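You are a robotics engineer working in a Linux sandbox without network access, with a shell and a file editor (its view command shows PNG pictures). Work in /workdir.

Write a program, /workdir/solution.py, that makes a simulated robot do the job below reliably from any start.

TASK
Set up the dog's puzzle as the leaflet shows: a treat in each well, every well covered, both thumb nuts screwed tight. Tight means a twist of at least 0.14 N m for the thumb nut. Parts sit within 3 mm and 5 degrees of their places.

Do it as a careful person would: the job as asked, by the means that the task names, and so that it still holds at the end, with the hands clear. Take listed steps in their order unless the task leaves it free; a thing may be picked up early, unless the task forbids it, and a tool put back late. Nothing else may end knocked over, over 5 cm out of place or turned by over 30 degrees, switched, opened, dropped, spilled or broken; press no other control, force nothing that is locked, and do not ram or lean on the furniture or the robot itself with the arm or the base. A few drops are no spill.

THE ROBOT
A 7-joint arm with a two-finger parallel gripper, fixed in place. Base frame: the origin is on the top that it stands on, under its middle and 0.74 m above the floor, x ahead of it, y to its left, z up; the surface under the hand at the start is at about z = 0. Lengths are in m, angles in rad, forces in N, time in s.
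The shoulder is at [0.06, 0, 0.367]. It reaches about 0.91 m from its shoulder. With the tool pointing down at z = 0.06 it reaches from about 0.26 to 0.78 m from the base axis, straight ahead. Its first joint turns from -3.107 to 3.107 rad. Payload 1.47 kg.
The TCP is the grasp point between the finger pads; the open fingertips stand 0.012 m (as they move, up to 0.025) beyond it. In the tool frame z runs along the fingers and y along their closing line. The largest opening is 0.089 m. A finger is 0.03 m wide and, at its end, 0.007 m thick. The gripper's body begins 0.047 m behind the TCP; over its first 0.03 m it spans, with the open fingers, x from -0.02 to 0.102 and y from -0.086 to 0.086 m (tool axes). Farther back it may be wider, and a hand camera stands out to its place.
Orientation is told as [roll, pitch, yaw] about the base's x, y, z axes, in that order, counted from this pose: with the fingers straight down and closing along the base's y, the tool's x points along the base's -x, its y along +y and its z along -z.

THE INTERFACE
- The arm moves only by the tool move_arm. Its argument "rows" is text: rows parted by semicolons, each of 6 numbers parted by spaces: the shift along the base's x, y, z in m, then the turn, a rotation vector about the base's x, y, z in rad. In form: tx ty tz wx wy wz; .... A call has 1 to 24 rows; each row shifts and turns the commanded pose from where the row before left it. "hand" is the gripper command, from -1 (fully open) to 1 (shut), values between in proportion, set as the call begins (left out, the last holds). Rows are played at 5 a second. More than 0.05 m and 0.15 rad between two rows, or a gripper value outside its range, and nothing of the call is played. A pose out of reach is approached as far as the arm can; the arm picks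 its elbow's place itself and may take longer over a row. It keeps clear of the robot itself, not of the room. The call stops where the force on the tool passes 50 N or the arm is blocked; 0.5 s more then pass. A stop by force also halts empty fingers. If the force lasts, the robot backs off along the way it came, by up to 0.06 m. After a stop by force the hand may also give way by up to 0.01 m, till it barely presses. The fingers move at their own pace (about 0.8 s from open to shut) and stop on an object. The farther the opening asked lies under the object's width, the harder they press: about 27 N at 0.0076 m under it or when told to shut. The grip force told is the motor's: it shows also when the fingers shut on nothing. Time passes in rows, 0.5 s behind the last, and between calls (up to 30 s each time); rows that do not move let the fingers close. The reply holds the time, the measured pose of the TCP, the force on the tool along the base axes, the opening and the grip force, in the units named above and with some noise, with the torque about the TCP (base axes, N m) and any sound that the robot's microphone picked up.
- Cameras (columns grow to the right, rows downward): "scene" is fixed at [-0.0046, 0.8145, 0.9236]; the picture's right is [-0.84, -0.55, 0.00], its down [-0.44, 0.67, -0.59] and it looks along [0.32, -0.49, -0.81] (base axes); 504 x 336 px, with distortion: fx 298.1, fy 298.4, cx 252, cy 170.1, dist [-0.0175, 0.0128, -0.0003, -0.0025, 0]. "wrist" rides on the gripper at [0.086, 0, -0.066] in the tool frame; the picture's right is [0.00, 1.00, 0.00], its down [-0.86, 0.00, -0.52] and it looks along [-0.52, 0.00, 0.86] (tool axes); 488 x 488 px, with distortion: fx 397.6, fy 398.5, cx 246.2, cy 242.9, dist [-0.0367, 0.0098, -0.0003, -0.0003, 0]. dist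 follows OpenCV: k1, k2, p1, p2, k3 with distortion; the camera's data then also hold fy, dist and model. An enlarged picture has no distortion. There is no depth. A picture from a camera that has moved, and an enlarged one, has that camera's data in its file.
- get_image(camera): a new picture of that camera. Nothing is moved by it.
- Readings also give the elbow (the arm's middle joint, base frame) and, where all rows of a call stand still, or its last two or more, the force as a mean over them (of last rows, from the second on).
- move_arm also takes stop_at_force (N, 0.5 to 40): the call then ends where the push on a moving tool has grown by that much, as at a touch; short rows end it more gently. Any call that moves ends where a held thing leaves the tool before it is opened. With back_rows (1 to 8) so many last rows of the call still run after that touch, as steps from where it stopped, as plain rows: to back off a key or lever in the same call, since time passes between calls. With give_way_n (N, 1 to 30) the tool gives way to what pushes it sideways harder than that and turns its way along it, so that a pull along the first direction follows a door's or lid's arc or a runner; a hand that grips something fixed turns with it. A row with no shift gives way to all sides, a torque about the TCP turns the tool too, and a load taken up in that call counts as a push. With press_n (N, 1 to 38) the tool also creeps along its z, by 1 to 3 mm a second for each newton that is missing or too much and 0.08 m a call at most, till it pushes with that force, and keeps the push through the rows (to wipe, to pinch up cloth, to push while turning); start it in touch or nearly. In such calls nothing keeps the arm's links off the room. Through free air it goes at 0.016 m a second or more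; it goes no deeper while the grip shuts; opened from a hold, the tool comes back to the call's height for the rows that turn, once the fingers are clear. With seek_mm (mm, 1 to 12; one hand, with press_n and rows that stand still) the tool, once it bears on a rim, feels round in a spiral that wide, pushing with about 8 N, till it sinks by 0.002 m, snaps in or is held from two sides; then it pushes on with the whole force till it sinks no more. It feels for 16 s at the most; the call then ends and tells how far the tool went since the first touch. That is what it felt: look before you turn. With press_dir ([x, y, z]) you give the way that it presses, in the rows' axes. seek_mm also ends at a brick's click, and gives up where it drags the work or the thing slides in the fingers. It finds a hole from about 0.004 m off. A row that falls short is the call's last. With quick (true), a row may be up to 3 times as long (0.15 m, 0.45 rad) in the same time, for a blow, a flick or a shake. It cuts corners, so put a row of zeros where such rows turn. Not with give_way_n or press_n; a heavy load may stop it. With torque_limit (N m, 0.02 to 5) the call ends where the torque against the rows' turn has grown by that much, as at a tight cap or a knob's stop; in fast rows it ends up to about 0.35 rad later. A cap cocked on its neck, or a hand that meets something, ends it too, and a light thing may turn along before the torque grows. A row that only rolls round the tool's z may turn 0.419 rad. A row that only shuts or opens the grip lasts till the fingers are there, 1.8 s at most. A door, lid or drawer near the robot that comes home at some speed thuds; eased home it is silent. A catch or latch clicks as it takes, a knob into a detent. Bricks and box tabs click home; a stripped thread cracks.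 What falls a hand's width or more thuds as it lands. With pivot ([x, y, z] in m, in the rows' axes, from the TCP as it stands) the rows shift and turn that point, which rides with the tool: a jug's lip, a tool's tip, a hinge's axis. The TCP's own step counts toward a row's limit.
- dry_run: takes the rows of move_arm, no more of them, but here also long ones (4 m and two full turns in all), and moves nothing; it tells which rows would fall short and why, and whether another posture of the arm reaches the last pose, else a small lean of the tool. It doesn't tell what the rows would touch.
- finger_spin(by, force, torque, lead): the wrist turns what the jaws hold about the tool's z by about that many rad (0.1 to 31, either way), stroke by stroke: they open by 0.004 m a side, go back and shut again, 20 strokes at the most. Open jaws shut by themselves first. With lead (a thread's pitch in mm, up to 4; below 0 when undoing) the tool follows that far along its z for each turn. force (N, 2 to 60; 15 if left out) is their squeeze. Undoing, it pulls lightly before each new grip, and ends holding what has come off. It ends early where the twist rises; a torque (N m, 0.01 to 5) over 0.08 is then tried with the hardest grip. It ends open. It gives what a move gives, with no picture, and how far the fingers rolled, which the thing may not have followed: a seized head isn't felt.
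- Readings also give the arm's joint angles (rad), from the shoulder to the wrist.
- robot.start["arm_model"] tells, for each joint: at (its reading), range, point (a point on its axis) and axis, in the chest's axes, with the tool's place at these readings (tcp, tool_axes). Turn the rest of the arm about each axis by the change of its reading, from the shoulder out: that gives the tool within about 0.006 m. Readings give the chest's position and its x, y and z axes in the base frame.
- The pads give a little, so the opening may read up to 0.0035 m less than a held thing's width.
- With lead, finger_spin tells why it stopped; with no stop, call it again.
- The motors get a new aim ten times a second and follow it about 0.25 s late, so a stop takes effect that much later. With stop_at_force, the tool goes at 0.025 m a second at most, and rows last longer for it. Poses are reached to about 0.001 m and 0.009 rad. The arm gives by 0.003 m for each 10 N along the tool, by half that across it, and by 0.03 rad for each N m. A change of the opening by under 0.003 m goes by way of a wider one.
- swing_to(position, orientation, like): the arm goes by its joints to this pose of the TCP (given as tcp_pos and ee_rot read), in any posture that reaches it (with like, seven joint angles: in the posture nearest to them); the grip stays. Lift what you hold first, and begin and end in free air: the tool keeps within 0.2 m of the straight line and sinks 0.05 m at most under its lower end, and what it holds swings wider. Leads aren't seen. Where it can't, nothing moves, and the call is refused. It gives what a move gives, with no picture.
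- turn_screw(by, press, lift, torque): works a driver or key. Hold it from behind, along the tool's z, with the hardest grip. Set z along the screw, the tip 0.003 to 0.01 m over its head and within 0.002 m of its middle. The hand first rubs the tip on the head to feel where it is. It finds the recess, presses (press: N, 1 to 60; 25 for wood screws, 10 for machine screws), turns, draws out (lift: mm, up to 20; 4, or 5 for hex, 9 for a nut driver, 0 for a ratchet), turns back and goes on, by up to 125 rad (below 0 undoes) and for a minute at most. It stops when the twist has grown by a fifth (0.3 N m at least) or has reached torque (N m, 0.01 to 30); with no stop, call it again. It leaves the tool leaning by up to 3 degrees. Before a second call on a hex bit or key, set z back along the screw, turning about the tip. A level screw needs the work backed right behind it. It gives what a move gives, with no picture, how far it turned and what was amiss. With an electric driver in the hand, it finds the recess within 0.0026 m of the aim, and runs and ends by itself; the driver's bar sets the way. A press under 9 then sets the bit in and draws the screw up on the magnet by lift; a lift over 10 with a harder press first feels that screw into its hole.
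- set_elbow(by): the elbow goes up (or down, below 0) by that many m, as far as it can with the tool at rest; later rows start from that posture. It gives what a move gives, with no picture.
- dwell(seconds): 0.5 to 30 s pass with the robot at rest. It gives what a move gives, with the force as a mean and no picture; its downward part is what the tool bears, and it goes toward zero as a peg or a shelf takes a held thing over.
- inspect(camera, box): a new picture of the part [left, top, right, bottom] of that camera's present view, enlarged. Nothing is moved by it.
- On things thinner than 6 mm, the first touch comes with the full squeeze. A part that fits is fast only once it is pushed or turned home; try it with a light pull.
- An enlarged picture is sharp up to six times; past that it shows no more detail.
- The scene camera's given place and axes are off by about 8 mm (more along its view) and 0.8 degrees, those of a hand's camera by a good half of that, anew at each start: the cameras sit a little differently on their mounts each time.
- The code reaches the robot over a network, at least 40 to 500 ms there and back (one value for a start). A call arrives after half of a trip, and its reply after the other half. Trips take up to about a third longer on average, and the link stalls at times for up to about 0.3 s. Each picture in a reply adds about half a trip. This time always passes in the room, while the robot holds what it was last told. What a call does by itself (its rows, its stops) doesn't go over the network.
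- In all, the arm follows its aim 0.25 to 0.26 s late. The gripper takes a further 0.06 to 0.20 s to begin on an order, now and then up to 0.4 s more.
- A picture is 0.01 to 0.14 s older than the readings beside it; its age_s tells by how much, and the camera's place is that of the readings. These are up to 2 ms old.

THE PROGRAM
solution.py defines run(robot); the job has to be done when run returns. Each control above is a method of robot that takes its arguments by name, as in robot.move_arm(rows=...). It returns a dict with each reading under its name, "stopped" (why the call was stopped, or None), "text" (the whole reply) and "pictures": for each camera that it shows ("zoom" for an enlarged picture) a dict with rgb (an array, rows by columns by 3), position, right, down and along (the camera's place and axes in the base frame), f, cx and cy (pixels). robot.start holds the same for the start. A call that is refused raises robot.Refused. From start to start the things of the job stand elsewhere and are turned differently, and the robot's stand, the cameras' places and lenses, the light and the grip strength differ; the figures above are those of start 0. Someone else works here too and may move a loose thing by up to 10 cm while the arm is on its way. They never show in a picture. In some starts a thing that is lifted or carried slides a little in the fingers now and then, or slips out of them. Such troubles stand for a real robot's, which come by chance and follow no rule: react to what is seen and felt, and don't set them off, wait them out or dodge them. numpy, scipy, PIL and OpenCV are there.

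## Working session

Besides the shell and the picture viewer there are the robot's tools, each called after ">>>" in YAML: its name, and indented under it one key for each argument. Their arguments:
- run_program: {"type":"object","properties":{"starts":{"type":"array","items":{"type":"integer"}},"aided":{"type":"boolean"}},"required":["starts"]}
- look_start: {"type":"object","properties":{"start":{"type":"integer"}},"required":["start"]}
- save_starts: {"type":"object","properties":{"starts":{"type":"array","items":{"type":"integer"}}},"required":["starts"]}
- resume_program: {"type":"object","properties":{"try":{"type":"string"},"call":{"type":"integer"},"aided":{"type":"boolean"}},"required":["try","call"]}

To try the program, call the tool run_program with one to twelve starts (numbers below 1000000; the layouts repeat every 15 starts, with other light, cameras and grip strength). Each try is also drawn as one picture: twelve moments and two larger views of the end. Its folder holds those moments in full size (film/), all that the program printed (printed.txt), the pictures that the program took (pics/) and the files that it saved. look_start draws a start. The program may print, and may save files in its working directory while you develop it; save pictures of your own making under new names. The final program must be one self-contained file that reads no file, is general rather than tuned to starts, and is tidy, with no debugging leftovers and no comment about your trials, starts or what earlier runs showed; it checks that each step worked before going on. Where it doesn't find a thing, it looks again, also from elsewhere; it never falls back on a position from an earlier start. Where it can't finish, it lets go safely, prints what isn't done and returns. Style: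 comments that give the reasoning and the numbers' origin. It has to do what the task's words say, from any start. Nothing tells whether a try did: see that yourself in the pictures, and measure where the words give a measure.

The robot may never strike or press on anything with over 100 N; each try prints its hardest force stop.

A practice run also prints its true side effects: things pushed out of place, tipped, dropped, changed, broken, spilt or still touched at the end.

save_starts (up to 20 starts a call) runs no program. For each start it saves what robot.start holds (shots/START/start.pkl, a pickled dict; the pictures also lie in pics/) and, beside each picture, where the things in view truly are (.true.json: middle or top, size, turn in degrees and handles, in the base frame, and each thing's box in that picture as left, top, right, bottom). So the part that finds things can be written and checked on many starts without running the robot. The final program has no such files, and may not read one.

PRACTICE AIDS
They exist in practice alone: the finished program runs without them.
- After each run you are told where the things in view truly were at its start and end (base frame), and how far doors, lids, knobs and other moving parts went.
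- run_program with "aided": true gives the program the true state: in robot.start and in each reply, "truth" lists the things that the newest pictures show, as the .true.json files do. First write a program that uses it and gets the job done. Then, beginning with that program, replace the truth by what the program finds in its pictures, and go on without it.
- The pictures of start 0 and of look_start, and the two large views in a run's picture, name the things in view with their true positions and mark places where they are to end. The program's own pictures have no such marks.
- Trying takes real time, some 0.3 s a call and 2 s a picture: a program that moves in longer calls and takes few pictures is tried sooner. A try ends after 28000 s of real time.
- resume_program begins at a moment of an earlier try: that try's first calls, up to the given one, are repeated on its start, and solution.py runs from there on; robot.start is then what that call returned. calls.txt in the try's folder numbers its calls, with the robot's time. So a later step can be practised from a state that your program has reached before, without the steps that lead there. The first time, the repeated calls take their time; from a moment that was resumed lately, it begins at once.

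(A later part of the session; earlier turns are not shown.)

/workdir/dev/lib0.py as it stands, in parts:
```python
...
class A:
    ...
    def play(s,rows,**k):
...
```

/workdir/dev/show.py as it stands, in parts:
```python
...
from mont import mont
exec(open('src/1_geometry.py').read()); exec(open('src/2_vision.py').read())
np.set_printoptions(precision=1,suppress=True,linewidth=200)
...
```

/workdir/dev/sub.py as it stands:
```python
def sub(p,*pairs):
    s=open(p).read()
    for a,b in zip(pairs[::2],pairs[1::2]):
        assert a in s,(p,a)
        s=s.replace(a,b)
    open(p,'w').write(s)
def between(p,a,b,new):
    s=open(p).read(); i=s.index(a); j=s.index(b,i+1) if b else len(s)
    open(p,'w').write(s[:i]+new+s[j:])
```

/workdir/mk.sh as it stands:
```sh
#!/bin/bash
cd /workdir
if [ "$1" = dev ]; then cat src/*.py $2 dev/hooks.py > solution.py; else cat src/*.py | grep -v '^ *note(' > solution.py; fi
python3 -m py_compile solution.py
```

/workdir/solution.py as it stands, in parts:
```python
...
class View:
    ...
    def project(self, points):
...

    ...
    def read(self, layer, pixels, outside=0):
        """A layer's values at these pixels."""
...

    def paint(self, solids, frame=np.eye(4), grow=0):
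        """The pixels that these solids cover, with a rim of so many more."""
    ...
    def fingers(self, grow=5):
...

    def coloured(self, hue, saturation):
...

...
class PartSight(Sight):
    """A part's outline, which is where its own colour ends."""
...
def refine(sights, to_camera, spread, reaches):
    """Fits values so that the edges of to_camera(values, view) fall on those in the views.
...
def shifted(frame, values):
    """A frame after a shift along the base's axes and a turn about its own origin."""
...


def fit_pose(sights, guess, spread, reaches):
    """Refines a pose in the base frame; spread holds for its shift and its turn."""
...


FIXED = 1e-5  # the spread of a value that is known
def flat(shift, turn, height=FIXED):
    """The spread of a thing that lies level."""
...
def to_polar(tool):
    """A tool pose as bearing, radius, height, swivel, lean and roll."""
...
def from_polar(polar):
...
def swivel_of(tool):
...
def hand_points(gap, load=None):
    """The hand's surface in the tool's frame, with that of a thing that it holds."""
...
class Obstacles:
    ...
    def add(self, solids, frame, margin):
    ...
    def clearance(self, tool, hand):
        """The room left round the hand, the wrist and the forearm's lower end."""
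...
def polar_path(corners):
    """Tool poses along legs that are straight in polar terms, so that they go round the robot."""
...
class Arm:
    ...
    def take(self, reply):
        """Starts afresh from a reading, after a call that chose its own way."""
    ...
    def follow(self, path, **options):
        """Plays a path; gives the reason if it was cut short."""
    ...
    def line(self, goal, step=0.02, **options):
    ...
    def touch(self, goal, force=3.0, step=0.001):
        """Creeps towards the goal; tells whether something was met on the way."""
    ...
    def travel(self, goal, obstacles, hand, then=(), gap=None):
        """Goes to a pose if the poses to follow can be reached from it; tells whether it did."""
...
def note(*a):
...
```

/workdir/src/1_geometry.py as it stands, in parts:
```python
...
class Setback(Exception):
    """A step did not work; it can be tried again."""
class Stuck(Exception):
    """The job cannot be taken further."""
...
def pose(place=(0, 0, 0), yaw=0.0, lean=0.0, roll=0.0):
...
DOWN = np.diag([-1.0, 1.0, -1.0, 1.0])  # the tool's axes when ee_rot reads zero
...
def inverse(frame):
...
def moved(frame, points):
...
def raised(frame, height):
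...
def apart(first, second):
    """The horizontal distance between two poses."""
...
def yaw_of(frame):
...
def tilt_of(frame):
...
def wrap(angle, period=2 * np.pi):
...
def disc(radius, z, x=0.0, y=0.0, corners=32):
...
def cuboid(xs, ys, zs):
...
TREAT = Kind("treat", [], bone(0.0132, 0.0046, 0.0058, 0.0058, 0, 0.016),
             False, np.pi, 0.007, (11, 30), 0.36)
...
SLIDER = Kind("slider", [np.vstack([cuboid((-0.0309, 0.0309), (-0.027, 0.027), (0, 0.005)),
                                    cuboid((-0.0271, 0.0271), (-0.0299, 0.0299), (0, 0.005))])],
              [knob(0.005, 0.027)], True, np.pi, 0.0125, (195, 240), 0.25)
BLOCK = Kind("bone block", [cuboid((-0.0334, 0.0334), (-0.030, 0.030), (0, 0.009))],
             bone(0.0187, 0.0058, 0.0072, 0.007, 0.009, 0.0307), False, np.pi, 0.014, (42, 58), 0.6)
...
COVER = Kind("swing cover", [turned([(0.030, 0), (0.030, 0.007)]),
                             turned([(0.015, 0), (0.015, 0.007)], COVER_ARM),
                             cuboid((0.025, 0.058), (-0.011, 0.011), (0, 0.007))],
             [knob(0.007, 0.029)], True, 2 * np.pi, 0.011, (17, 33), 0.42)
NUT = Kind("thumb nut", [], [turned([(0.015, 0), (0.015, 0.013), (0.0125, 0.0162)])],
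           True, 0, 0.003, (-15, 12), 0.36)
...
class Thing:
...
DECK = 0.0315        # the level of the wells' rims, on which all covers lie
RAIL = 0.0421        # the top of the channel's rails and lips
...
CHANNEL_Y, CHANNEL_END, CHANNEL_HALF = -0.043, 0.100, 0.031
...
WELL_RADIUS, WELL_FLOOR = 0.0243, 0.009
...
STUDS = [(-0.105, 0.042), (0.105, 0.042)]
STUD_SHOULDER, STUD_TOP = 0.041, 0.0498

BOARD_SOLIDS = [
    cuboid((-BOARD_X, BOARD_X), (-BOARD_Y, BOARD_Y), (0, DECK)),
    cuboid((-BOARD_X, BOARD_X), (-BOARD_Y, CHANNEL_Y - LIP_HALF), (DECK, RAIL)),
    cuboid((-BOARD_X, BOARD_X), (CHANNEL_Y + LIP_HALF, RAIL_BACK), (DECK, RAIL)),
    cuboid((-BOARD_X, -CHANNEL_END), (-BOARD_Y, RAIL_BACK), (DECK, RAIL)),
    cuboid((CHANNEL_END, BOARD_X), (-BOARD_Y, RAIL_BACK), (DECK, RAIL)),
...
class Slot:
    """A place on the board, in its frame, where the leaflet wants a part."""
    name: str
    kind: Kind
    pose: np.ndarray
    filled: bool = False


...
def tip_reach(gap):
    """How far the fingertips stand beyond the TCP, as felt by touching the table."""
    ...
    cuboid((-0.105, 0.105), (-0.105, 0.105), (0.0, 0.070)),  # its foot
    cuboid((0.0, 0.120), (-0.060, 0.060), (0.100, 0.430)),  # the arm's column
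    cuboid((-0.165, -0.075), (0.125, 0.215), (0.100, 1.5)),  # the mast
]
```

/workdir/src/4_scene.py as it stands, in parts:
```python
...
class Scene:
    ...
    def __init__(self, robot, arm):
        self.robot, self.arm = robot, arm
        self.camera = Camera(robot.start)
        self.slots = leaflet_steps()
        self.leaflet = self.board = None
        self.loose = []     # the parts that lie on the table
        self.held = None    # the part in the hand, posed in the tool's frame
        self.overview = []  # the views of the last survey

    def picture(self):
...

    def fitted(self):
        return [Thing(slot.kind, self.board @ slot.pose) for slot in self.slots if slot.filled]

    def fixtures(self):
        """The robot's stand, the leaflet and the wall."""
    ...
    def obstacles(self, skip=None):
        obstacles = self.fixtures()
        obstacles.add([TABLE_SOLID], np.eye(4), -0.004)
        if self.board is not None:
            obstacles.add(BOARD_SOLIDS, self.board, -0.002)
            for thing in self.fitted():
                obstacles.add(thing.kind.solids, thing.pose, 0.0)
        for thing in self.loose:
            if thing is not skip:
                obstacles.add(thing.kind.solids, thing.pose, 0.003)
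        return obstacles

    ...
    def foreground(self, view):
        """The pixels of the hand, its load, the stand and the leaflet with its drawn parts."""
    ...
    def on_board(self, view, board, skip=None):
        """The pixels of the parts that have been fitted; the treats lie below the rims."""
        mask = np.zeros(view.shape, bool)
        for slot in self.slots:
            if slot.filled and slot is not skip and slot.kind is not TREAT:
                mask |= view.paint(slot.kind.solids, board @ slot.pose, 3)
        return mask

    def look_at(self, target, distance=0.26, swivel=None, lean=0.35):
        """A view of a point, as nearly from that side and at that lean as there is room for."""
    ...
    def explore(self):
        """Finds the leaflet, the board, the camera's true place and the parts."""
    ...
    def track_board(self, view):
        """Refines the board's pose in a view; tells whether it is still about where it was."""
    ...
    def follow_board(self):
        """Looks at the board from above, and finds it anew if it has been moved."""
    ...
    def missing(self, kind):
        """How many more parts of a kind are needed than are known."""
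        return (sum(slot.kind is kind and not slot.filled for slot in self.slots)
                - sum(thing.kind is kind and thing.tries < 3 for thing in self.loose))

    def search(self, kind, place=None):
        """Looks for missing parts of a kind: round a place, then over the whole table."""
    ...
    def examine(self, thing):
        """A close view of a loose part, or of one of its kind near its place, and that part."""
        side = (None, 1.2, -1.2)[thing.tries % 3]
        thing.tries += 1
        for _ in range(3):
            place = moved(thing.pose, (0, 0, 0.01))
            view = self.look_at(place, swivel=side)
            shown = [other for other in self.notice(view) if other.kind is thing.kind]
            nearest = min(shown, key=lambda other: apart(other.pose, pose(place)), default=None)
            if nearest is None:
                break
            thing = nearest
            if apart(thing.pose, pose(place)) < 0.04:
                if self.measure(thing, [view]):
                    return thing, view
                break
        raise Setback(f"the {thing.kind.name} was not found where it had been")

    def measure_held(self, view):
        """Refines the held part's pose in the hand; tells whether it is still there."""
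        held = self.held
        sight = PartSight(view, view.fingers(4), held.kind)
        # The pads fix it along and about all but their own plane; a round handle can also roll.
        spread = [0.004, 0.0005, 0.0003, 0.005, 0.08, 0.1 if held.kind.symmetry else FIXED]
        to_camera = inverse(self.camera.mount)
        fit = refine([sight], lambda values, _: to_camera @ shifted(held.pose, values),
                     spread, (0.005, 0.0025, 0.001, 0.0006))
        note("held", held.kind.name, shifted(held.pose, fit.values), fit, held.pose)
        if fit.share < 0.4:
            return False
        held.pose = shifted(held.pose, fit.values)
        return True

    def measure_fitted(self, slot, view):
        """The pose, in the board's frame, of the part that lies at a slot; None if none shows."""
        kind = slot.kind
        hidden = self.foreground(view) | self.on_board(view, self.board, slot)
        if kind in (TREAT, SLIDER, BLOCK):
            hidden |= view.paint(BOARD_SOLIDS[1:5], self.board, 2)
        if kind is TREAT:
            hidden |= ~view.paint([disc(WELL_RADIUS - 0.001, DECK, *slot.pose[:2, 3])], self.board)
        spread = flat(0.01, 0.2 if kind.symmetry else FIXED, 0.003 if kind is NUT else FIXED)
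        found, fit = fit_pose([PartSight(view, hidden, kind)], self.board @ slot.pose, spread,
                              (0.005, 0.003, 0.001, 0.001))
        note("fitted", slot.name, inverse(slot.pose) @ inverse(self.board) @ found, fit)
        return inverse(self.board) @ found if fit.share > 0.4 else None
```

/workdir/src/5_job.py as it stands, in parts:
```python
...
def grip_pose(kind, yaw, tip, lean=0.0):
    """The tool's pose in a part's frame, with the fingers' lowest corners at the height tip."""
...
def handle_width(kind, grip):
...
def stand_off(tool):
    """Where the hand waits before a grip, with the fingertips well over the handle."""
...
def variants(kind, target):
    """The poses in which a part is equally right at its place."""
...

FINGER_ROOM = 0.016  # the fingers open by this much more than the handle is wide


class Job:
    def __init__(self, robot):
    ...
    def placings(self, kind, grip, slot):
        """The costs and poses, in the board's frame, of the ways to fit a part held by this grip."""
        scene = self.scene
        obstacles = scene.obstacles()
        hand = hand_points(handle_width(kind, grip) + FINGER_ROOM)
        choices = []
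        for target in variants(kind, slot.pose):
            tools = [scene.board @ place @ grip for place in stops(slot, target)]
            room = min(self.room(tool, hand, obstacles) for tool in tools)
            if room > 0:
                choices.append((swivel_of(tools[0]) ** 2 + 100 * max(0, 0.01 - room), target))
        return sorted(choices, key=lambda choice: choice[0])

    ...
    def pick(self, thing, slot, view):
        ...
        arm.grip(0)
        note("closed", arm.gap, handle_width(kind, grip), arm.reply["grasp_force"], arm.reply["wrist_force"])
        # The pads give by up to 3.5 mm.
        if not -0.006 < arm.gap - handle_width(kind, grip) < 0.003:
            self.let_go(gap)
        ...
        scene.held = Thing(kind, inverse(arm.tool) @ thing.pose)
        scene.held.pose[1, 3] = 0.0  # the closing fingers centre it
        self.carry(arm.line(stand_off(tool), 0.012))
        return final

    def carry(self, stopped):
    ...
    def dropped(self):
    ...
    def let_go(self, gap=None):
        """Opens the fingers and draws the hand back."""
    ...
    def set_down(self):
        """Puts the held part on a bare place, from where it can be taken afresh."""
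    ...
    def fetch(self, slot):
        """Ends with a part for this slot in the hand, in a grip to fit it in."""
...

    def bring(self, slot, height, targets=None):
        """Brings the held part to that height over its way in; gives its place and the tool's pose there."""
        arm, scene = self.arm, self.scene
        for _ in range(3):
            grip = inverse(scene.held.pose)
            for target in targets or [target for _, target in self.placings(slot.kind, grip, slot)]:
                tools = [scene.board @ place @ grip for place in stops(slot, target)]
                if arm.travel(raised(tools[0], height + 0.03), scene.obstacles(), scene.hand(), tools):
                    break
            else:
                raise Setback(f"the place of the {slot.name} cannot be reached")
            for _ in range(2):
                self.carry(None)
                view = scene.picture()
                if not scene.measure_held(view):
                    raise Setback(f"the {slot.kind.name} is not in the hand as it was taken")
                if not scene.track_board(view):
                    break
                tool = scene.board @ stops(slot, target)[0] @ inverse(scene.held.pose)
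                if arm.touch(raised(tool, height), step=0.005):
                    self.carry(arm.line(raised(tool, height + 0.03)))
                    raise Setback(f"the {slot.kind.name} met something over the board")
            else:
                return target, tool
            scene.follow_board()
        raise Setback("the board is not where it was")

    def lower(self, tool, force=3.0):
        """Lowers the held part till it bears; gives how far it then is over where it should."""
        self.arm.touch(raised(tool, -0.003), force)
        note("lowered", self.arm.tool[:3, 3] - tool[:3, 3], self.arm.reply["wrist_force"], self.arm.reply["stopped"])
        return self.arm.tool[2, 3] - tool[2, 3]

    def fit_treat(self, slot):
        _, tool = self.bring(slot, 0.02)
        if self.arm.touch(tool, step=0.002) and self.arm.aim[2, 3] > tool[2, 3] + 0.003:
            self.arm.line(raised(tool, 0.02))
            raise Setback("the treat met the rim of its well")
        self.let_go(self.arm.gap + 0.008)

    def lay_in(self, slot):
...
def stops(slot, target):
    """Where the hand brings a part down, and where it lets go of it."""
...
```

```bash
cd /workdir && python3 - <<'EOF'
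exec(open('dev/sub.py').read())
G='src/1_geometry.py'
sub(G,'''    filled: bool = False
''','''    lying: np.ndarray = None  # where its part was let go of, or last seen, on the board
    done: bool = False
''',
'''    cuboid((0.0, 0.120), (-0.060, 0.060), (0.100, 0.430)),  # the arm's column
''','''    cuboid((0.020, 0.100), (-0.040, 0.040), (0.100, 0.430)),  # the core of the arm's column
''',
'STUD_SHOULDER, STUD_TOP = 0.041, 0.0498','STUD_SHOULDER, STUD_TOP = 0.041, 0.0498\nPITCH = 0.00125  # the standard one for a stud 8 mm thick')

S='src/4_scene.py'
sub(S,'''        return [Thing(slot.kind, self.board @ slot.pose) for slot in self.slots if slot.filled]''',
'''        return [Thing(slot.kind, self.board @ slot.lying) for slot in self.slots if slot.lying is not None]''',
'''            if slot.filled and slot is not skip and slot.kind is not TREAT:
                mask |= view.paint(slot.kind.solids, board @ slot.pose, 3)''',
'''            if slot.lying is not None and slot is not skip and slot.kind is not TREAT:
                mask |= view.paint(slot.kind.solids, board @ slot.lying, 3)''',
'''        return (sum(slot.kind is kind and not slot.filled for slot in self.slots)
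                - sum(thing.kind is kind and thing.tries < 3 for thing in self.loose))''',
'''        return (sum(slot.kind is kind and slot.lying is None for slot in self.slots)
                - sum(thing.kind is kind and thing.match > 0 for thing in self.loose))''',
'''                break
        raise Setback(f"the {thing.kind.name} was not found where it had been")''','''                break
        thing.match = 0.0
        raise Setback(f"the {thing.kind.name} was not found where it had been")''',
'''        self.held = None    # the part in the hand, posed in the tool's frame
''','''        self.held = None    # the part in the hand, posed in the tool's frame
        self.taken = None   # that pose as it was when the fingers closed
''')
between(S,'    def measure_held(',None,'''    def measure_held(self, view):
        """Refines the held part's pose in the hand; tells whether it shows there."""
        held = self.held
        sight = PartSight(view, view.fingers(4), held.kind)
        to_camera = inverse(self.camera.mount)
        turn = 0.1 if held.kind.symmetry else FIXED
        # One view hardly tells a shift across the fingers from one along them. But a part is
        # taken to within a millimetre, and when it slides it mostly does so along them.
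        slid = [0.0007, 0.0005, 0.004, 0.005, 0.02, turn / 2]
        swung = [0.004, 0.0005, 0.004, 0.01, 0.2, turn]
        best = 0.4
        for spread, down, handicap in ((slid, 0, 0), (slid, 0.007, 0.1), (swung, 0, 0.2), (swung, 0.007, 0.2)):
            guess = raised(self.taken, down)
            fit = refine([sight], lambda values, _: to_camera @ shifted(guess, values),
                         spread, (0.005, 0.0025, 0.001, 0.0006))
            if fit.share - handicap > best:
                best, held.pose = fit.share - handicap, shifted(guess, fit.values)
                note("held", held.kind.name, held.pose, fit, self.taken)
        return best > 0.4

    def measure_fitted(self, slot, view):
        """Refines where a slot's part lies on the board; tells whether it shows there."""
        kind = slot.kind
        hidden = self.foreground(view) | self.on_board(view, self.board, slot)
        if kind in (TREAT, SLIDER, BLOCK):
            hidden |= view.paint(BOARD_SOLIDS[1:5], self.board, 2)
        if kind is TREAT:
            hidden |= ~view.paint([disc(WELL_RADIUS - 0.001, DECK, *slot.pose[:2, 3])], self.board)
        spread = flat(0.0004, FIXED, 0.005) if kind is NUT else flat(0.01, 0.2)
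        found, fit = fit_pose([PartSight(view, hidden, kind)], self.board @ slot.lying, spread,
                              (0.006, 0.003, 0.001, 0.001))
        own = view.coloured(kind.hue, kind.saturation)[view.paint(kind.solids, found) & ~hidden]
        note("fitted", slot.name, inverse(slot.pose) @ inverse(self.board) @ found, fit, float(own.mean()))
        if fit.share < 0.5 or own.sum() < 0.15 * len(own):
            return False
        slot.lying = inverse(self.board) @ found
        return True
''')

J='src/5_job.py'
sub(J,'''            tools = [scene.board @ place @ grip for place in stops(slot, target)]
            room = min(self.room(tool, hand, obstacles) for tool in tools)
            if room > 0:
                choices.append((swivel_of(tools[0]) ** 2 + 100 * max(0, 0.01 - room), target))
''','''            tool = scene.board @ target @ grip
            room = self.room(tool, hand, obstacles)
            if room > 0:
                choices.append((swivel_of(tool) ** 2 + 100 * max(0, 0.01 - room), target))
''','for target in variants(kind, slot.pose):','for target in variants(kind, way_in(slot)):',
'''        scene.held.pose[1, 3] = 0.0  # the closing fingers centre it
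''','''        scene.held.pose[1, 3] = 0.0  # the closing fingers centre it
        scene.taken = scene.held.pose
''',
'''FINGER_ROOM = 0.016''','''def way_in(slot):
    """The pose, in the board's frame, at which the hand lets go of a slot's part."""
    if slot.kind is TREAT:  # the fingers do not fit into a well, so they stop just over its rim
        return raised(slot.pose, DECK + 0.0015 - TREAT.tip - WELL_FLOOR)
    if slot.kind is SLIDER:  # it only goes in where the channel has no lips
        return pose((0, CHANNEL_Y, DECK))
    return slot.pose


def in_place(slot):
    """Whether a part lies at its slot, with a third of the task's 3 mm and 5 degrees to spare."""
    if slot.kind is TREAT:
        return True
    if slot.kind is NUT:
        return slot.lying[2, 3] < STUD_SHOULDER + 0.003
    turn = wrap(yaw_of(slot.lying) - yaw_of(slot.pose), slot.kind.symmetry)
    return apart(slot.lying, slot.pose) < 0.002 and abs(turn) < np.radians(3.3)


def cluttered(view, thing, tool, gap):
    """The share of the ground under the fingertips that is not bare table, such as the tray."""
    across = (-gap / 2 - 0.009, -gap / 2, gap / 2, gap / 2 + 0.009)
    tips = moved(tool, cuboid(np.linspace(-0.017, 0.017, 5), across, [tip_reach(gap)]))
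    bare = view.table | view.paint(thing.kind.solids, thing.pose, 3)
    return 1 - view.read(bare, view.project(tips * (1, 1, 0)), True).mean()


FINGER_ROOM = 0.016''')
between(J,'    def bring(',None,'''    def bring(self, slot, height, targets=None):
        """Brings the held part to that height over its way in; gives its pose and the tool's at the bottom."""
        arm, scene = self.arm, self.scene
        for _ in range(3):
            grip = inverse(scene.held.pose)
            for target in targets or [target for _, target in self.placings(slot.kind, grip, slot)]:
                tool = scene.board @ target @ grip
                # The way there passes over the knobs, which stand 0.031 m over the deck.
                if arm.travel(raised(tool, height + 0.03), scene.obstacles(), scene.hand(), [tool]):
                    break
            else:
                raise Setback(f"the place of the {slot.name} cannot be reached")
            for _ in range(2):  # once from above, and again from close by
                self.carry(None)
                view = scene.picture()
                if not scene.measure_held(view):
                    raise Setback(f"the {slot.kind.name} is not in the hand as it was taken")
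                if not scene.track_board(view):
                    break
                tool = scene.board @ target @ inverse(scene.held.pose)
                if tilt_of(tool @ DOWN) > (0.04 if slot.kind is NUT else 0.25):
                    raise Setback(f"the {slot.kind.name} has turned in the fingers")
                if arm.touch(raised(tool, height), step=0.005):
                    self.carry(arm.line(raised(tool, height + 0.03)))
                    raise Setback(f"the {slot.kind.name} met something over the board")
            else:
                return target, tool
            scene.follow_board()
        raise Setback("the board is not where it was")

    def lower(self, tool):
        """Lowers the held part till it bears; gives how far it then is over where it should be."""
        self.arm.touch(raised(tool, -0.003))
        note("lowered", self.arm.tool[:3, 3] - tool[:3, 3], self.arm.reply["wrist_force"], self.arm.reply["stopped"])
        self.carry(None)
        return self.arm.tool[2, 3] - tool[2, 3]

    def put_treat(self, slot):
        target, tool = self.bring(slot, 0.02)
        if self.arm.touch(tool, step=0.002) and self.arm.aim[2, 3] > tool[2, 3] + 0.003:
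            self.carry(self.arm.line(raised(tool, 0.04)))
            raise Setback("the treat met the rim of its well")
        self.carry(None)
        slot.lying = raised(target, WELL_FLOOR - target[2, 3])
        self.let_go(self.arm.gap + 0.008)

    def put_lid(self, slot):
        """Lays a slider or the block into the channel, or a cover's eye over its stud."""
        height = (STUD_TOP if slot.kind is COVER else RAIL) - DECK + 0.003
        target, tool = self.bring(slot, height)
        # There is about a millimetre of play. Where it bears on a rim, try as far to each side.
        for aside in ((0, 0), (0, 1), (0, -1), (1, 0), (-1, 0), (1, 1), (-1, -1), (1, -1), (-1, 1)):
            trial = pose(self.scene.board[:3, :2] @ aside * 0.001) @ tool
            if any(aside):
                self.carry(self.arm.follow([raised(self.arm.aim, 0.002), raised(trial, height)]))
            if self.lower(trial) < 0.0035:
                slot.lying = target
                self.let_go()
                return
        self.carry(self.arm.line(raised(tool, height + 0.03)))
        raise Setback(f"the {slot.name} does not go into its place")

    def push(self, slot):
        """Pushes a lid to its slot with one open finger, which leaves it free to follow its guide."""
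        arm, scene, kind = self.arm, self.scene, slot.kind
        way = (slot.pose @ inverse(slot.lying))
        way = slot.pose[:3, 3] - slot.lying[:3, 3]
        along = slot.pose[:3, 1 if kind is COVER else 0]  # a cover swings, the others slide
        way = along * (way @ along)
        obstacles, choices = scene.obstacles(), []
        for side, skew in itertools.product((-1, 1), (0, -0.25, 0.25, -0.5, 0.5)):
            grip = grip_pose(kind, (0 if kind is COVER else np.pi / 2) + (side < 0) * np.pi + skew, kind.tip)
            gap = handle_width(kind, grip) + FINGER_ROOM
            start = scene.board @ slot.lying @ grip
            slack = FINGER_ROOM / 2 / np.cos(skew)
            end = pose(scene.board[:3, :3] @ (way + slack * along * np.sign(way @ along))) @ start
            hand = hand_points(gap)
            if self.room(start, hand, obstacles) > 0 and self.room(end, hand, scene.fixtures()) > 0:
                choices.append((swivel_of(start) ** 2 + 8 * abs(skew), start, end, gap))
        for _, start, end, gap in sorted(choices, key=lambda choice: choice[0]):
            if arm.travel(stand_off(start), obstacles, scene.hand(gap), [start, end], gap):
                break
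        else:
            raise Setback(f"the {slot.name} cannot be reached")
        if not arm.touch(start, step=0.004):
            arm.touch(end, 4.0, 0.003)
            left = inverse(scene.board)[:3, :3] @ (end[:3, 3] - arm.tool[:3, 3])
            note("pushed", way, left, arm.reply["wrist_force"], arm.reply["stopped"])
            if left @ way < way @ way:
                slot.lying = pose(way - along * (left @ along)) @ slot.lying
            arm.line(pose((start[:3, 3] - end[:3, 3]) / apart(start, end) * 0.004) @ arm.aim)
        arm.line(stand_off(arm.aim), 0.012)

    def stroke(self, slot):
        """The widest clear stroke round a stud: the tool's first pose in the board's frame, and the turn."""
        scene = self.scene
        polar = to_polar(scene.board @ slot.pose @ grip_pose(NUT, 0, NUT.tip))
        obstacles, hand = scene.obstacles(slot), hand_points(NUT_GAP)
        runs = [[]]
        for swivel in np.arange(2.5, -2.51, -0.1):  # clockwise from above, as a nut is screwed on
            tool = from_polar([*polar[:3], swivel, 0, 0])
            if obstacles.clearance(tool, hand) > 0.002:
                runs[-1].append(tool)
            else:
                runs.append([])
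        run = max(runs, key=len)
        if len(run) < 6:
            raise Setback(f"there is no room to turn the {slot.name}")
        # Up to half a turn, finger_spin makes one stroke from where the hand is.
        run = run[max(0, len(run) - 29) // 2:][:29]
        return inverse(scene.board) @ run[0], 0.1 * (len(run) - 1)

    def put_nut(self, slot):
        """Sets a nut on its stud and gives it its first stroke without letting go."""
        start, turn = self.stroke(slot)
        target = pose(slot.pose[:3, 3], yaw_of(start @ self.scene.held.pose))
        _, tool = self.bring(slot, STUD_TOP - STUD_SHOULDER + 0.003, [target])
        if abs(self.scene.held.pose[0, 3]) > 0.0015:
            raise Setback("the thumb nut is off the axis that the hand turns about")
        slot.lying = raised(slot.pose, self.lower(tool))
        self.scene.held = None
        self.screw(slot, True)

    def screw(self, slot, holding=False):
        """Turns a nut on its stud, stroke by stroke, till its twist has risen."""
        arm, scene = self.arm, self.scene
        start, turn = self.stroke(slot)
        height = slot.lying[2, 3] - STUD_SHOULDER
        if not holding:
            tool = raised(scene.board @ start, height)
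            if not arm.travel(stand_off(tool), scene.obstacles(slot), scene.hand(NUT_GAP), [tool], NUT_GAP):
                raise Setback(f"the {slot.name} cannot be reached")
            if arm.touch(tool, step=0.004):
                arm.line(stand_off(tool))
                raise Setback(f"the fingers met something over the {slot.name}")
        # The thread is good for six turns; eight are allowed.
        for _ in range(int(16 * np.pi / turn)):
            reply = arm.take(self.robot.finger_spin(by=turn, force=15, torque=TIGHT, lead=1000 * PITCH))
            height = max(0, height - PITCH * reply["fingers rolled"] / (2 * np.pi))
            slot.lying = raised(slot.pose, height)
            note("spin", reply["fingers rolled"], reply["strokes"], arm.gap, height, inverse(scene.board @ slot.pose)[:3] @ arm.tool[:, 3], reply["stopped"])
            if reply["stopped"] or arm.gap < NUT_GAP - 0.01:
                break
            arm.follow(polar_path([arm.polar, to_polar(raised(scene.board @ start, height))]))
        slot.tight = "rose to the torque" in (reply["stopped"] or "")
        self.let_go(NUT_GAP)

    def check(self, slot):
        """Looks at a part that has been put on the board, and sets it right if need be."""
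        scene = self.scene
        sides = [0.0, 1.3, -1.3]
        for _ in range(8):
            view = scene.picture()
            if not scene.track_board(view):
                scene.follow_board()
            elif scene.measure_fitted(slot, view):
                if in_place(slot) and (slot.kind is not NUT or slot.tight):
                    slot.done = True
                    return
                (self.screw if slot.kind is NUT else self.push)(slot)
                continue
            if not sides:
                slot.lying = None
                raise Setback(f"the {slot.name} is not where it was put")
            scene.look_at(moved(scene.board, slot.lying[:3, 3]), 0.2, sides.pop(0), 0.45)
        raise Setback(f"the {slot.name} does not come to its place")

    # The whole job

    def fill(self, slot):
        if slot.lying is None:
            self.fetch(slot)
            {TREAT: self.put_treat, NUT: self.put_nut}.get(slot.kind, self.put_lid)(slot)
        self.check(slot)

    def review(self):
        """A last look over the board, which also takes the hand clear of it."""
        scene = self.scene
        view = scene.look_at(moved(scene.board, (0, 0, DECK)), 0.3, 0.0, 0.45)
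        if not scene.track_board(view):
            scene.follow_board()
            raise Setback("the board is not where it was")
        for slot in scene.slots:
            if slot.kind is not TREAT and not (scene.measure_fitted(slot, view) and in_place(slot)):
                slot.done = False

    def recover(self):
        """Frees the hand after a setback, and looks for a part that has slipped out of it."""
        arm, scene = self.arm, self.scene
        if self.dropped():
            lost, scene.held = scene.held, None
            arm.grip(0.04)
            scene.search(lost.kind, (arm.tool @ lost.pose)[:3, 3])
        elif scene.held:
            self.set_down()

    def persist(self, step, *arguments):
        for _ in range(8):
            try:
                self.recover()
                return step(*arguments)
            except (Setback, self.robot.Refused) as setback:
                note("setback", str(setback))
                reason = setback
        raise Stuck(reason)

    def do(self):
        slots = self.scene.slots
        self.scene.explore()
        for _ in range(3):
            for slot in slots:
                if not slot.done:
                    self.persist(self.fill, slot)
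            self.persist(self.review)
            if all(slot.done for slot in slots):
                return
        raise Stuck("the last look found parts out of place")


def run(robot):
    job = Job(robot)
    try:
        job.do()
        print("The puzzle is set up.")
    except Stuck as reason:
        print(f"Stopped: {reason}. Not done:", ", ".join(slot.name for slot in job.scene.slots if not slot.done))
''')
sub(J,'''        way = (slot.pose @ inverse(slot.lying))
''','','''more than the handle is wide
''','''more than the handle is wide
NUT_GAP = 0.030 + FINGER_ROOM
TIGHT = 0.2  # N m: the task's 0.14, and twice the noise of the torque's reading
''')
sub(G,'''    done: bool = False
''','''    tight: bool = False       # whether a nut's twist has risen
    done: bool = False
''')
sub(S,'''    def fitted(self):
        return [Thing(slot.kind, self.board @ slot.lying) for slot in self.slots if slot.lying is not None]

''','','''            for thing in self.fitted():
                obstacles.add(thing.kind.solids, thing.pose, 0.0)
''','''        for slot in self.slots:
            if slot.lying is not None and slot is not skip:
                obstacles.add(slot.kind.solids, self.board @ slot.lying, 0.0)
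''')
EOF
./mk.sh dev && python3 -m pyflakes solution.py 2>/dev/null | head; grep -n "filled\|stops(" src/*.py
```

```text
(no output)
```

```bash
cd /workdir && df -h . | tail -1; du -sh runs
```

```text
/dev/vda        252G  2.3G   79G   3% /
860M	runs
```

>>> run_program:
  starts: [16,17,18,19,21,22,23,24]
  aided: true

```text
start 16: the program ran to its end; ended at 1373 s after 577 calls; force stops 0; side effects: none; picture: runs/023_start16/film.png
truly, at the start (base frame, m): puzzle board middle [0.333, -0.163, 0.025], turned 141.0 degrees; bone treat middle [0.38, 0.111, 0.008], turned 154.0 degrees; bone treat middle [0.239, 0.201, 0.012], turned 124.0 degrees; bone treat middle [0.185, 0.284, 0.008], turned 175.0 degrees; bone treat middle [0.537, 0.022, 0.008], turned 175.0 degrees; bone treat middle [0.474, -0.019, 0.008], turned 96.0 degrees; puzzle slider middle [0.645, -0.361, 0.014], turned -60.0 degrees; swing cover middle [0.598, -0.504, 0.015], turned -161.0 degrees; puzzle slider middle [0.547, -0.261, 0.014], turned 32.0 degrees; swing cover middle [0.639, -0.186, 0.015], turned 148.0 degrees; bone block middle [0.774, -0.293, 0.016], turned 70.0 degrees; thumb nut middle [0.465, 0.068, 0.008], turned -168.0 degrees; thumb nut middle [0.352, 0.249, 0.008], turned 124.0 degrees
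truly, at the end (base frame, m): puzzle board middle [0.329, -0.161, 0.025], turned 140.0 degrees; puzzle slider middle [0.305, -0.084, 0.046], turned -40.0 degrees; swing cover middle [0.253, -0.151, 0.047], turned -41.0 degrees; puzzle slider middle [0.407, -0.171, 0.046], turned -40.0 degrees; swing cover middle [0.352, -0.234, 0.047], turned 139.0 degrees; bone block middle [0.357, -0.129, 0.048], turned 140.0 degrees; thumb nut middle [0.382, -0.261, 0.049], turned -120.0 degrees; thumb nut middle [0.222, -0.125, 0.049], turned -9.0 degrees
268 setback the swing cover has been moved
312 setback stopped in row 1: the held thing left the tool; the commanded pose is now the measured one
501 setback the right thumb nut is not where it was put
Stopped: no thumb nut was found. Not done: right thumb nut

start 17: the program ran to its end; ended at 1143 s after 522 calls; force stops 0; side effects: none; picture: runs/023_start17/film.png
truly, at the start (base frame, m): puzzle board middle [0.389, -0.035, 0.025], turned -45.0 degrees; bone treat middle [0.234, 0.386, 0.008], turned 41.0 degrees; bone treat middle [0.365, 0.203, 0.008], turned -178.0 degrees; bone treat middle [0.184, -0.169, 0.008], turned -88.0 degrees; bone treat middle [0.401, 0.134, 0.008], turned 49.0 degrees; bone treat middle [0.542, 0.029, 0.008], turned 81.0 degrees; puzzle slider middle [0.39, -0.241, 0.014], turned -52.0 degrees; swing cover middle [0.809, -0.273, 0.015], turned -169.0 degrees; puzzle slider middle [0.514, -0.208, 0.014], turned -105.0 degrees; swing cover middle [0.792, -0.108, 0.015], turned -169.0 degrees; bone block middle [0.632, -0.075, 0.016], turned 20.0 degrees; thumb nut middle [0.356, 0.272, 0.008], turned -46.0 degrees
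truly, at the end (base frame, m): puzzle board middle [0.388, -0.034, 0.025], turned -45.0 degrees; puzzle slider middle [0.31, -0.016, 0.046], turned -45.0 degrees; swing cover middle [0.463, -0.05, 0.047], turned 136.0 degrees; puzzle slider middle [0.406, -0.112, 0.046], turned -45.0 degrees; swing cover middle [0.371, 0.041, 0.047], turned -45.0 degrees; bone block middle [0.358, -0.064, 0.048], turned -45.0 degrees; thumb nut middle [0.492, -0.078, 0.049], turned -168.0 degrees; thumb nut middle [0.343, 0.07, 0.049], turned -10.0 degrees; treat tray middle [0.216, 0.145, 0.005], turned -45.0 degrees; dog puzzle leaflet middle [0.617, 0.197, 0.133], turned -45.0 degrees
300 setback stopped in row 15: the held thing left the tool; the commanded pose is now the measured one
303 setback the arm fell short
448 setback the thumb nut has been moved
The puzzle is set up.

start 18: the program ran to its end; ended at 1128 s after 461 calls; force stops 0; side effects: none; picture: runs/023_start18/film.png
truly, at the start (base frame, m): puzzle board middle [0.443, -0.147, 0.025], turned -46.0 degrees; bone treat middle [0.381, 0.237, 0.008], turned 162.0 degrees; bone treat middle [0.228, 0.047, 0.012], turned -50.0 degrees; bone treat middle [0.197, -0.139, 0.008], turned 139.0 degrees; bone treat middle [0.334, 0.055, 0.012], turned 23.0 degrees; bone treat middle [0.279, -0.191, 0.008], turned -173.0 degrees; puzzle slider middle [0.32, -0.313, 0.014], turned 86.0 degrees; swing cover middle [0.577, -0.409, 0.015], turned -115.0 degrees; puzzle slider middle [0.726, -0.17, 0.014], turned 17.0 degrees; swing cover middle [0.707, -0.298, 0.015], turned 155.0 degrees; bone block middle [0.492, 0.018, 0.016], turned -65.0 degrees; thumb nut middle [0.444, 0.114, 0.008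], turned 124.0 degrees; thumb nut middle [0.193, 0.212, 0.008], turned -171.0 degrees
truly, at the end (base frame, m): puzzle board middle [0.442, -0.147, 0.025], turned -46.0 degrees; puzzle slider middle [0.364, -0.128, 0.046], turned 134.0 degrees; swing cover middle [0.517, -0.165, 0.047], turned 134.0 degrees; puzzle slider middle [0.458, -0.226, 0.046], turned -46.0 degrees; swing cover middle [0.427, -0.071, 0.047], turned -47.0 degrees; bone block middle [0.411, -0.177, 0.048], turned -47.0 degrees; thumb nut middle [0.4, -0.042, 0.049], turned -29.0 degrees; thumb nut middle [0.545, -0.194, 0.049], turned 48.0 degrees; treat tray middle [0.251, 0.039, 0.005], turned -45.0 degrees; dog puzzle leaflet middle [0.618, 0.123, 0.133], turned -45.0 degrees
solution.py:1308: RuntimeWarning: Mean of empty slice.
  note("fitted", slot.name, inverse(slot.pose) @ inverse(self.board) @ found, fit, float(own.mean()))
  ret = ret.dtype.type(ret / rcount)
The puzzle is set up.

start 19: the program ran to its end; ended at 1274 s after 565 calls; force stops 0; side effects: none; picture: runs/023_start19/film.png
truly, at the start (base frame, m): puzzle board middle [0.431, 0.123, 0.025], turned -40.0 degrees; bone treat middle [0.593, 0.01, 0.008], turned 46.0 degrees; bone treat middle [0.337, -0.043, 0.008], turned 67.0 degrees; bone treat middle [0.61, 0.263, 0.012], turned 137.0 degrees; bone treat middle [0.642, 0.052, 0.008], turned -106.0 degrees; bone treat middle [0.385, -0.12, 0.008], turned -108.0 degrees; puzzle slider middle [0.175, 0.108, 0.014], turned -7.0 degrees; swing cover middle [0.142, -0.15, 0.015], turned -146.0 degrees; puzzle slider middle [0.247, 0.002, 0.014], turned 79.0 degrees; swing cover middle [0.181, -0.281, 0.015], turned 108.0 degrees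; bone block middle [0.29, -0.164, 0.016], turned -114.0 degrees; thumb nut middle [0.737, 0.356, 0.008], turned -124.0 degrees; thumb nut middle [0.783, 0.322, 0.008], turned -61.0 degrees; dog puzzle leaflet middle [0.681, -0.112, 0.133], turned -135.0 degrees
truly, at the end (base frame, m): puzzle board middle [0.43, 0.122, 0.025], turned -40.0 degrees; puzzle slider middle [0.453, 0.046, 0.046], turned -41.0 degrees; swing cover middle [0.506, 0.112, 0.047], turned 140.0 degrees; puzzle slider middle [0.351, 0.132, 0.046], turned 139.0 degrees; swing cover middle [0.408, 0.196, 0.047], turned -41.0 degrees; bone block middle [0.401, 0.089, 0.048], turned -40.0 degrees; thumb nut middle [0.537, 0.086, 0.049], turned -55.0 degrees; thumb nut middle [0.377, 0.222, 0.049], turned 77.0 degrees; treat tray middle [0.589, 0.283, 0.005], turned -139.0 degrees; dog puzzle leaflet middle [0.681, -0.112, 0.133], turned -135.0 degrees
Stopped: the last look found parts out of place. Not done: left slider

start 21: the program ran to its end; ended at 389 s after 222 calls; force stops 0; side effects: dogpuzzle treat2 is still touched; picture: runs/023_start21/film.png
truly, at the start (base frame, m): puzzle board middle [0.539, -0.247, 0.025], turned -54.0 degrees; bone treat middle [0.364, 0.078, 0.012], turned -178.0 degrees; bone treat middle [0.493, 0.15, 0.008], turned 156.0 degrees; bone treat middle [0.214, 0.21, 0.008], turned 151.0 degrees; bone treat middle [0.418, 0.34, 0.008], turned 130.0 degrees; bone treat middle [0.443, 0.201, 0.008], turned -2.0 degrees; puzzle slider middle [0.751, -0.332, 0.014], turned 30.0 degrees; swing cover middle [0.647, -0.489, 0.015], turned -17.0 degrees; puzzle slider middle [0.516, 0.059, 0.014], turned 93.0 degrees; swing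 cover middle [0.63, -0.009, 0.015], turned -66.0 degrees; bone block middle [0.443, -0.003, 0.016], turned 38.0 degrees; thumb nut middle [0.2, -0.118, 0.008], turned 1.0 degrees; thumb nut middle [0.294, -0.168, 0.008], turned 62.0 degrees; dog puzzle leaflet middle [0.652, 0.217, 0.133], turned -46.0 degrees; treat tray middle [0.336, 0.1, 0.005], turned -47.0 degrees
truly, at the end (base frame, m): puzzle board middle [0.539, -0.247, 0.025], turned -54.0 degrees; bone treat middle [0.464, -0.218, 0.017], turned 126.0 degrees; bone treat middle [0.505, -0.272, 0.084], turned 126.0 degrees; bone treat middle [0.214, 0.21, 0.008], turned 151.0 degrees; bone treat middle [0.418, 0.34, 0.008], turned 130.0 degrees; bone treat middle [0.443, 0.201, 0.008], turned -2.0 degrees; puzzle slider middle [0.751, -0.332, 0.014], turned 30.0 degrees; swing cover middle [0.647, -0.489, 0.015], turned -17.0 degrees; puzzle slider middle [0.516, 0.059, 0.014], turned 93.0 degrees; swing cover middle [0.63, -0.009, 0.015], turned -66.0 degrees; bone block middle [0.443, -0.003, 0.016], turned 38.0 degrees; thumb nut middle [0.2, -0.118, 0.008], turned 1.0 degrees; thumb nut middle [0.294, -0.168, 0.008], turned 62.0 degrees; treat tray middle [0.336, 0.1, 0.005], turned -47.0 degrees
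82 setback the treat is not in the hand as it was taken
102 setback the treat is not in the hand as it was taken
122 setback the treat is not in the hand as it was taken
142 setback the treat is not in the hand as it was taken
162 setback the treat is not in the hand as it was taken
182 setback the treat is not in the hand as it was taken
202 setback the treat is not in the hand as it was taken
222 setback the treat is not in the hand as it was taken
Stopped: the treat is not in the hand as it was taken. Not done: treat in the front middle well, treat in the front right well, treat in the back left well, treat in the back right well, left slider, right slider, bone block, left swing cover, right swing cover, left thumb nut, right thumb nut

start 22: the program ran to its end; ended at 1104 s after 466 calls; force stops 0; side effects: none; picture: runs/023_start22/film.png
truly, at the start (base frame, m): puzzle board middle [0.453, -0.117, 0.025], turned -45.0 degrees; bone treat middle [0.207, 0.28, 0.008], turned 136.0 degrees; bone treat middle [0.265, 0.074, 0.012], turned -62.0 degrees; bone treat middle [0.501, 0.021, 0.008], turned 94.0 degrees; bone treat middle [0.311, -0.026, 0.008], turned 50.0 degrees; bone treat middle [0.587, -0.023, 0.008], turned -141.0 degrees; puzzle slider middle [0.32, -0.203, 0.014], turned -150.0 degrees; swing cover middle [0.571, -0.452, 0.015], turned -101.0 degrees; puzzle slider middle [0.382, -0.362, 0.014], turned 91.0 degrees; swing cover middle [0.708, -0.296, 0.015], turned -145.0 degrees; bone block middle [0.672, -0.106, 0.016], turned 0.0 degrees; thumb nut middle [0.171, 0.12, 0.008], turned -58.0 degrees; thumb nut middle [0.381, 0.237, 0.008], turned -66.0 degrees; dog puzzle leaflet middle [0.66, 0.155, 0.133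], turned -46.0 degrees; treat tray middle [0.286, 0.074, 0.005], turned -45.0 degrees
truly, at the end (base frame, m): puzzle board middle [0.451, -0.117, 0.025], turned -46.0 degrees; puzzle slider middle [0.373, -0.098, 0.046], turned -46.0 degrees; swing cover middle [0.526, -0.134, 0.047], turned 134.0 degrees; puzzle slider middle [0.468, -0.195, 0.046], turned 134.0 degrees; swing cover middle [0.435, -0.042, 0.047], turned -47.0 degrees; bone block middle [0.42, -0.147, 0.048], turned -46.0 degrees; thumb nut middle [0.554, -0.162, 0.049], turned -171.0 degrees; thumb nut middle [0.407, -0.012, 0.049], turned -30.0 degrees; treat tray middle [0.286, 0.074, 0.005], turned -45.0 degrees; dog puzzle leaflet middle [0.66, 0.155, 0.133], turned -46.0 degrees
solution.py:1308: RuntimeWarning: Mean of empty slice.
  note("fitted", slot.name, inverse(slot.pose) @ inverse(self.board) @ found, fit, float(own.mean()))
  ret = ret.dtype.type(ret / rcount)
Stopped: the last look found parts out of place. Not done: left thumb nut

start 23: the program ran to its end; ended at 671 s after 320 calls; force stops 0; side effects: dogpuzzle treat2 is still touched; picture: runs/023_start23/film.png
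truly, at the start (base frame, m): puzzle board middle [0.325, -0.278, 0.025], turned -91.0 degrees; bone treat middle [0.304, -0.065, 0.012], turned -159.0 degrees; bone treat middle [0.103, -0.228, 0.008], turned 119.0 degrees; bone treat middle [0.385, 0.001, 0.012], turned -78.0 degrees; bone treat middle [0.452, -0.168, 0.008], turned -78.0 degrees; puzzle slider middle [0.473, -0.327, 0.014], turned 63.0 degrees; swing cover middle [0.063, -0.491, 0.015], turned -2.0 degrees; puzzle slider middle [0.231, -0.592, 0.014], turned 176.0 degrees; swing cover middle [0.426, -0.639, 0.015], turned -18.0 degrees; bone block middle [0.574, -0.532, 0.016], turned 5.0 degrees; thumb nut middle [0.288, 0.088, 0.008], turned -5.0 degrees; treat tray middle [0.305, -0.05, 0.005], turned -90.0 degrees
truly, at the end (base frame, m): puzzle board middle [0.325, -0.278, 0.025], turned -91.0 degrees; bone treat middle [0.283, -0.278, 0.017], turned 90.0 degrees; bone treat middle [0.304, -0.506, 0.053], turned 120.0 degrees; bone treat middle [0.282, -0.347, 0.017], turned -91.0 degrees; bone treat middle [0.283, -0.211, 0.017], turned -91.0 degrees; swing cover middle [0.063, -0.491, 0.015], turned -2.0 degrees; puzzle slider middle [0.231, -0.592, 0.014], turned 176.0 degrees; swing cover middle [0.426, -0.639, 0.015], turned -18.0 degrees; bone block middle [0.574, -0.532, 0.016], turned 5.0 degrees; thumb nut middle [0.288, 0.088, 0.008], turned -5.0 degrees; dog puzzle leaflet middle [0.624, -0.25, 0.133], turned -90.0 degrees
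74 setback the treat is not in the hand as it was taken
139 setback the place of the treat in the back left well cannot be reached
164 setback the place of the treat in the back left well cannot be reached
190 setback the place of the treat in the back left well cannot be reached
216 setback the place of the treat in the back left well cannot be reached
242 setback the place of the treat in the back left well cannot be reached
268 setback the place of the treat in the back left well cannot be reached
294 setback the place of the treat in the back left well cannot be reached
320 setback the place of the treat in the back left well cannot be reached
Stopped: the place of the treat in the back left well cannot be reached. Not done: treat in the back left well, treat in the back right well, left slider, right slider, bone block, left swing cover, right swing cover, left thumb nut, right thumb nut

start 24: the program ran to its end; ended at 1141 s after 488 calls; force stops 0; side effects: none; picture: runs/023_start24/film.png
truly, at the start (base frame, m): puzzle board middle [0.305, -0.39, 0.025], turned -92.0 degrees; bone treat middle [0.155, -0.214, 0.008], turned 45.0 degrees; bone treat middle [0.48, -0.085, 0.008], turned 101.0 degrees; bone treat middle [0.446, -0.442, 0.008], turned -47.0 degrees; bone treat middle [0.281, -0.118, 0.012], turned 113.0 degrees; bone treat middle [0.481, -0.354, 0.008], turned 43.0 degrees; puzzle slider middle [0.455, -0.523, 0.014], turned 26.0 degrees; swing cover middle [0.45, -0.691, 0.015], turned -64.0 degrees; puzzle slider middle [0.125, -0.313, 0.014], turned -114.0 degrees; swing cover middle [0.325, -0.646, 0.015], turned -62.0 degrees; bone block middle [0.146, -0.74, 0.016], turned -56.0 degrees; thumb nut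 middle [0.31, -0.001, 0.008], turned -79.0 degrees; thumb nut middle [0.461, 0.055, 0.008], turned 104.0 degrees; treat tray middle [0.305, -0.14, 0.005], turned -95.0 degrees; dog puzzle leaflet middle [0.624, -0.308, 0.133], turned -90.0 degrees
truly, at the end (base frame, m): puzzle board middle [0.304, -0.389, 0.025], turned -92.0 degrees; puzzle slider middle [0.259, -0.456, 0.046], turned 88.0 degrees; swing cover middle [0.349, -0.327, 0.047], turned -92.0 degrees; puzzle slider middle [0.264, -0.319, 0.046], turned -92.0 degrees; swing cover middle [0.344, -0.456, 0.047], turned 86.0 degrees; bone block middle [0.261, -0.388, 0.048], turned -92.0 degrees; thumb nut middle [0.342, -0.496, 0.049], turned -54.0 degrees; thumb nut middle [0.35, -0.286, 0.049], turned 125.0 degrees; treat tray middle [0.305, -0.14, 0.005], turned -95.0 degrees; dog puzzle leaflet middle [0.624, -0.308, 0.133], turned -90.0 degrees
273 setback the swing cover is not in the hand as it was taken
Stopped: the last look found parts out of place. Not done: left thumb nut
```

```bash
cd /workdir; ls -la --time-style=full-iso runs/023*/log.pkl
```

```text
-rw-r--r-- 1 agent agent 86844469 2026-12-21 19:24:48.426694546 +0000 runs/023_start16/log.pkl
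-rw-r--r-- 1 agent agent 76626477 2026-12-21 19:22:36.234694546 +0000 runs/023_start17/log.pkl
-rw-r--r-- 1 agent agent 67926919 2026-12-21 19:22:04.738694546 +0000 runs/023_start18/log.pkl
-rw-r--r-- 1 agent agent 77593888 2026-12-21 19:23:40.602694546 +0000 runs/023_start19/log.pkl
-rw-r--r-- 1 agent agent 35534763 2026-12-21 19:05:55.910694546 +0000 runs/023_start21/log.pkl
-rw-r--r-- 1 agent agent 67229604 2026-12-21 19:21:52.850694546 +0000 runs/023_start22/log.pkl
-rw-r--r-- 1 agent agent 39480910 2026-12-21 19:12:41.018694546 +0000 runs/023_start23/log.pkl
-rw-r--r-- 1 agent agent 70872933 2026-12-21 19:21:22.586694546 +0000 runs/023_start24/log.pkl
```

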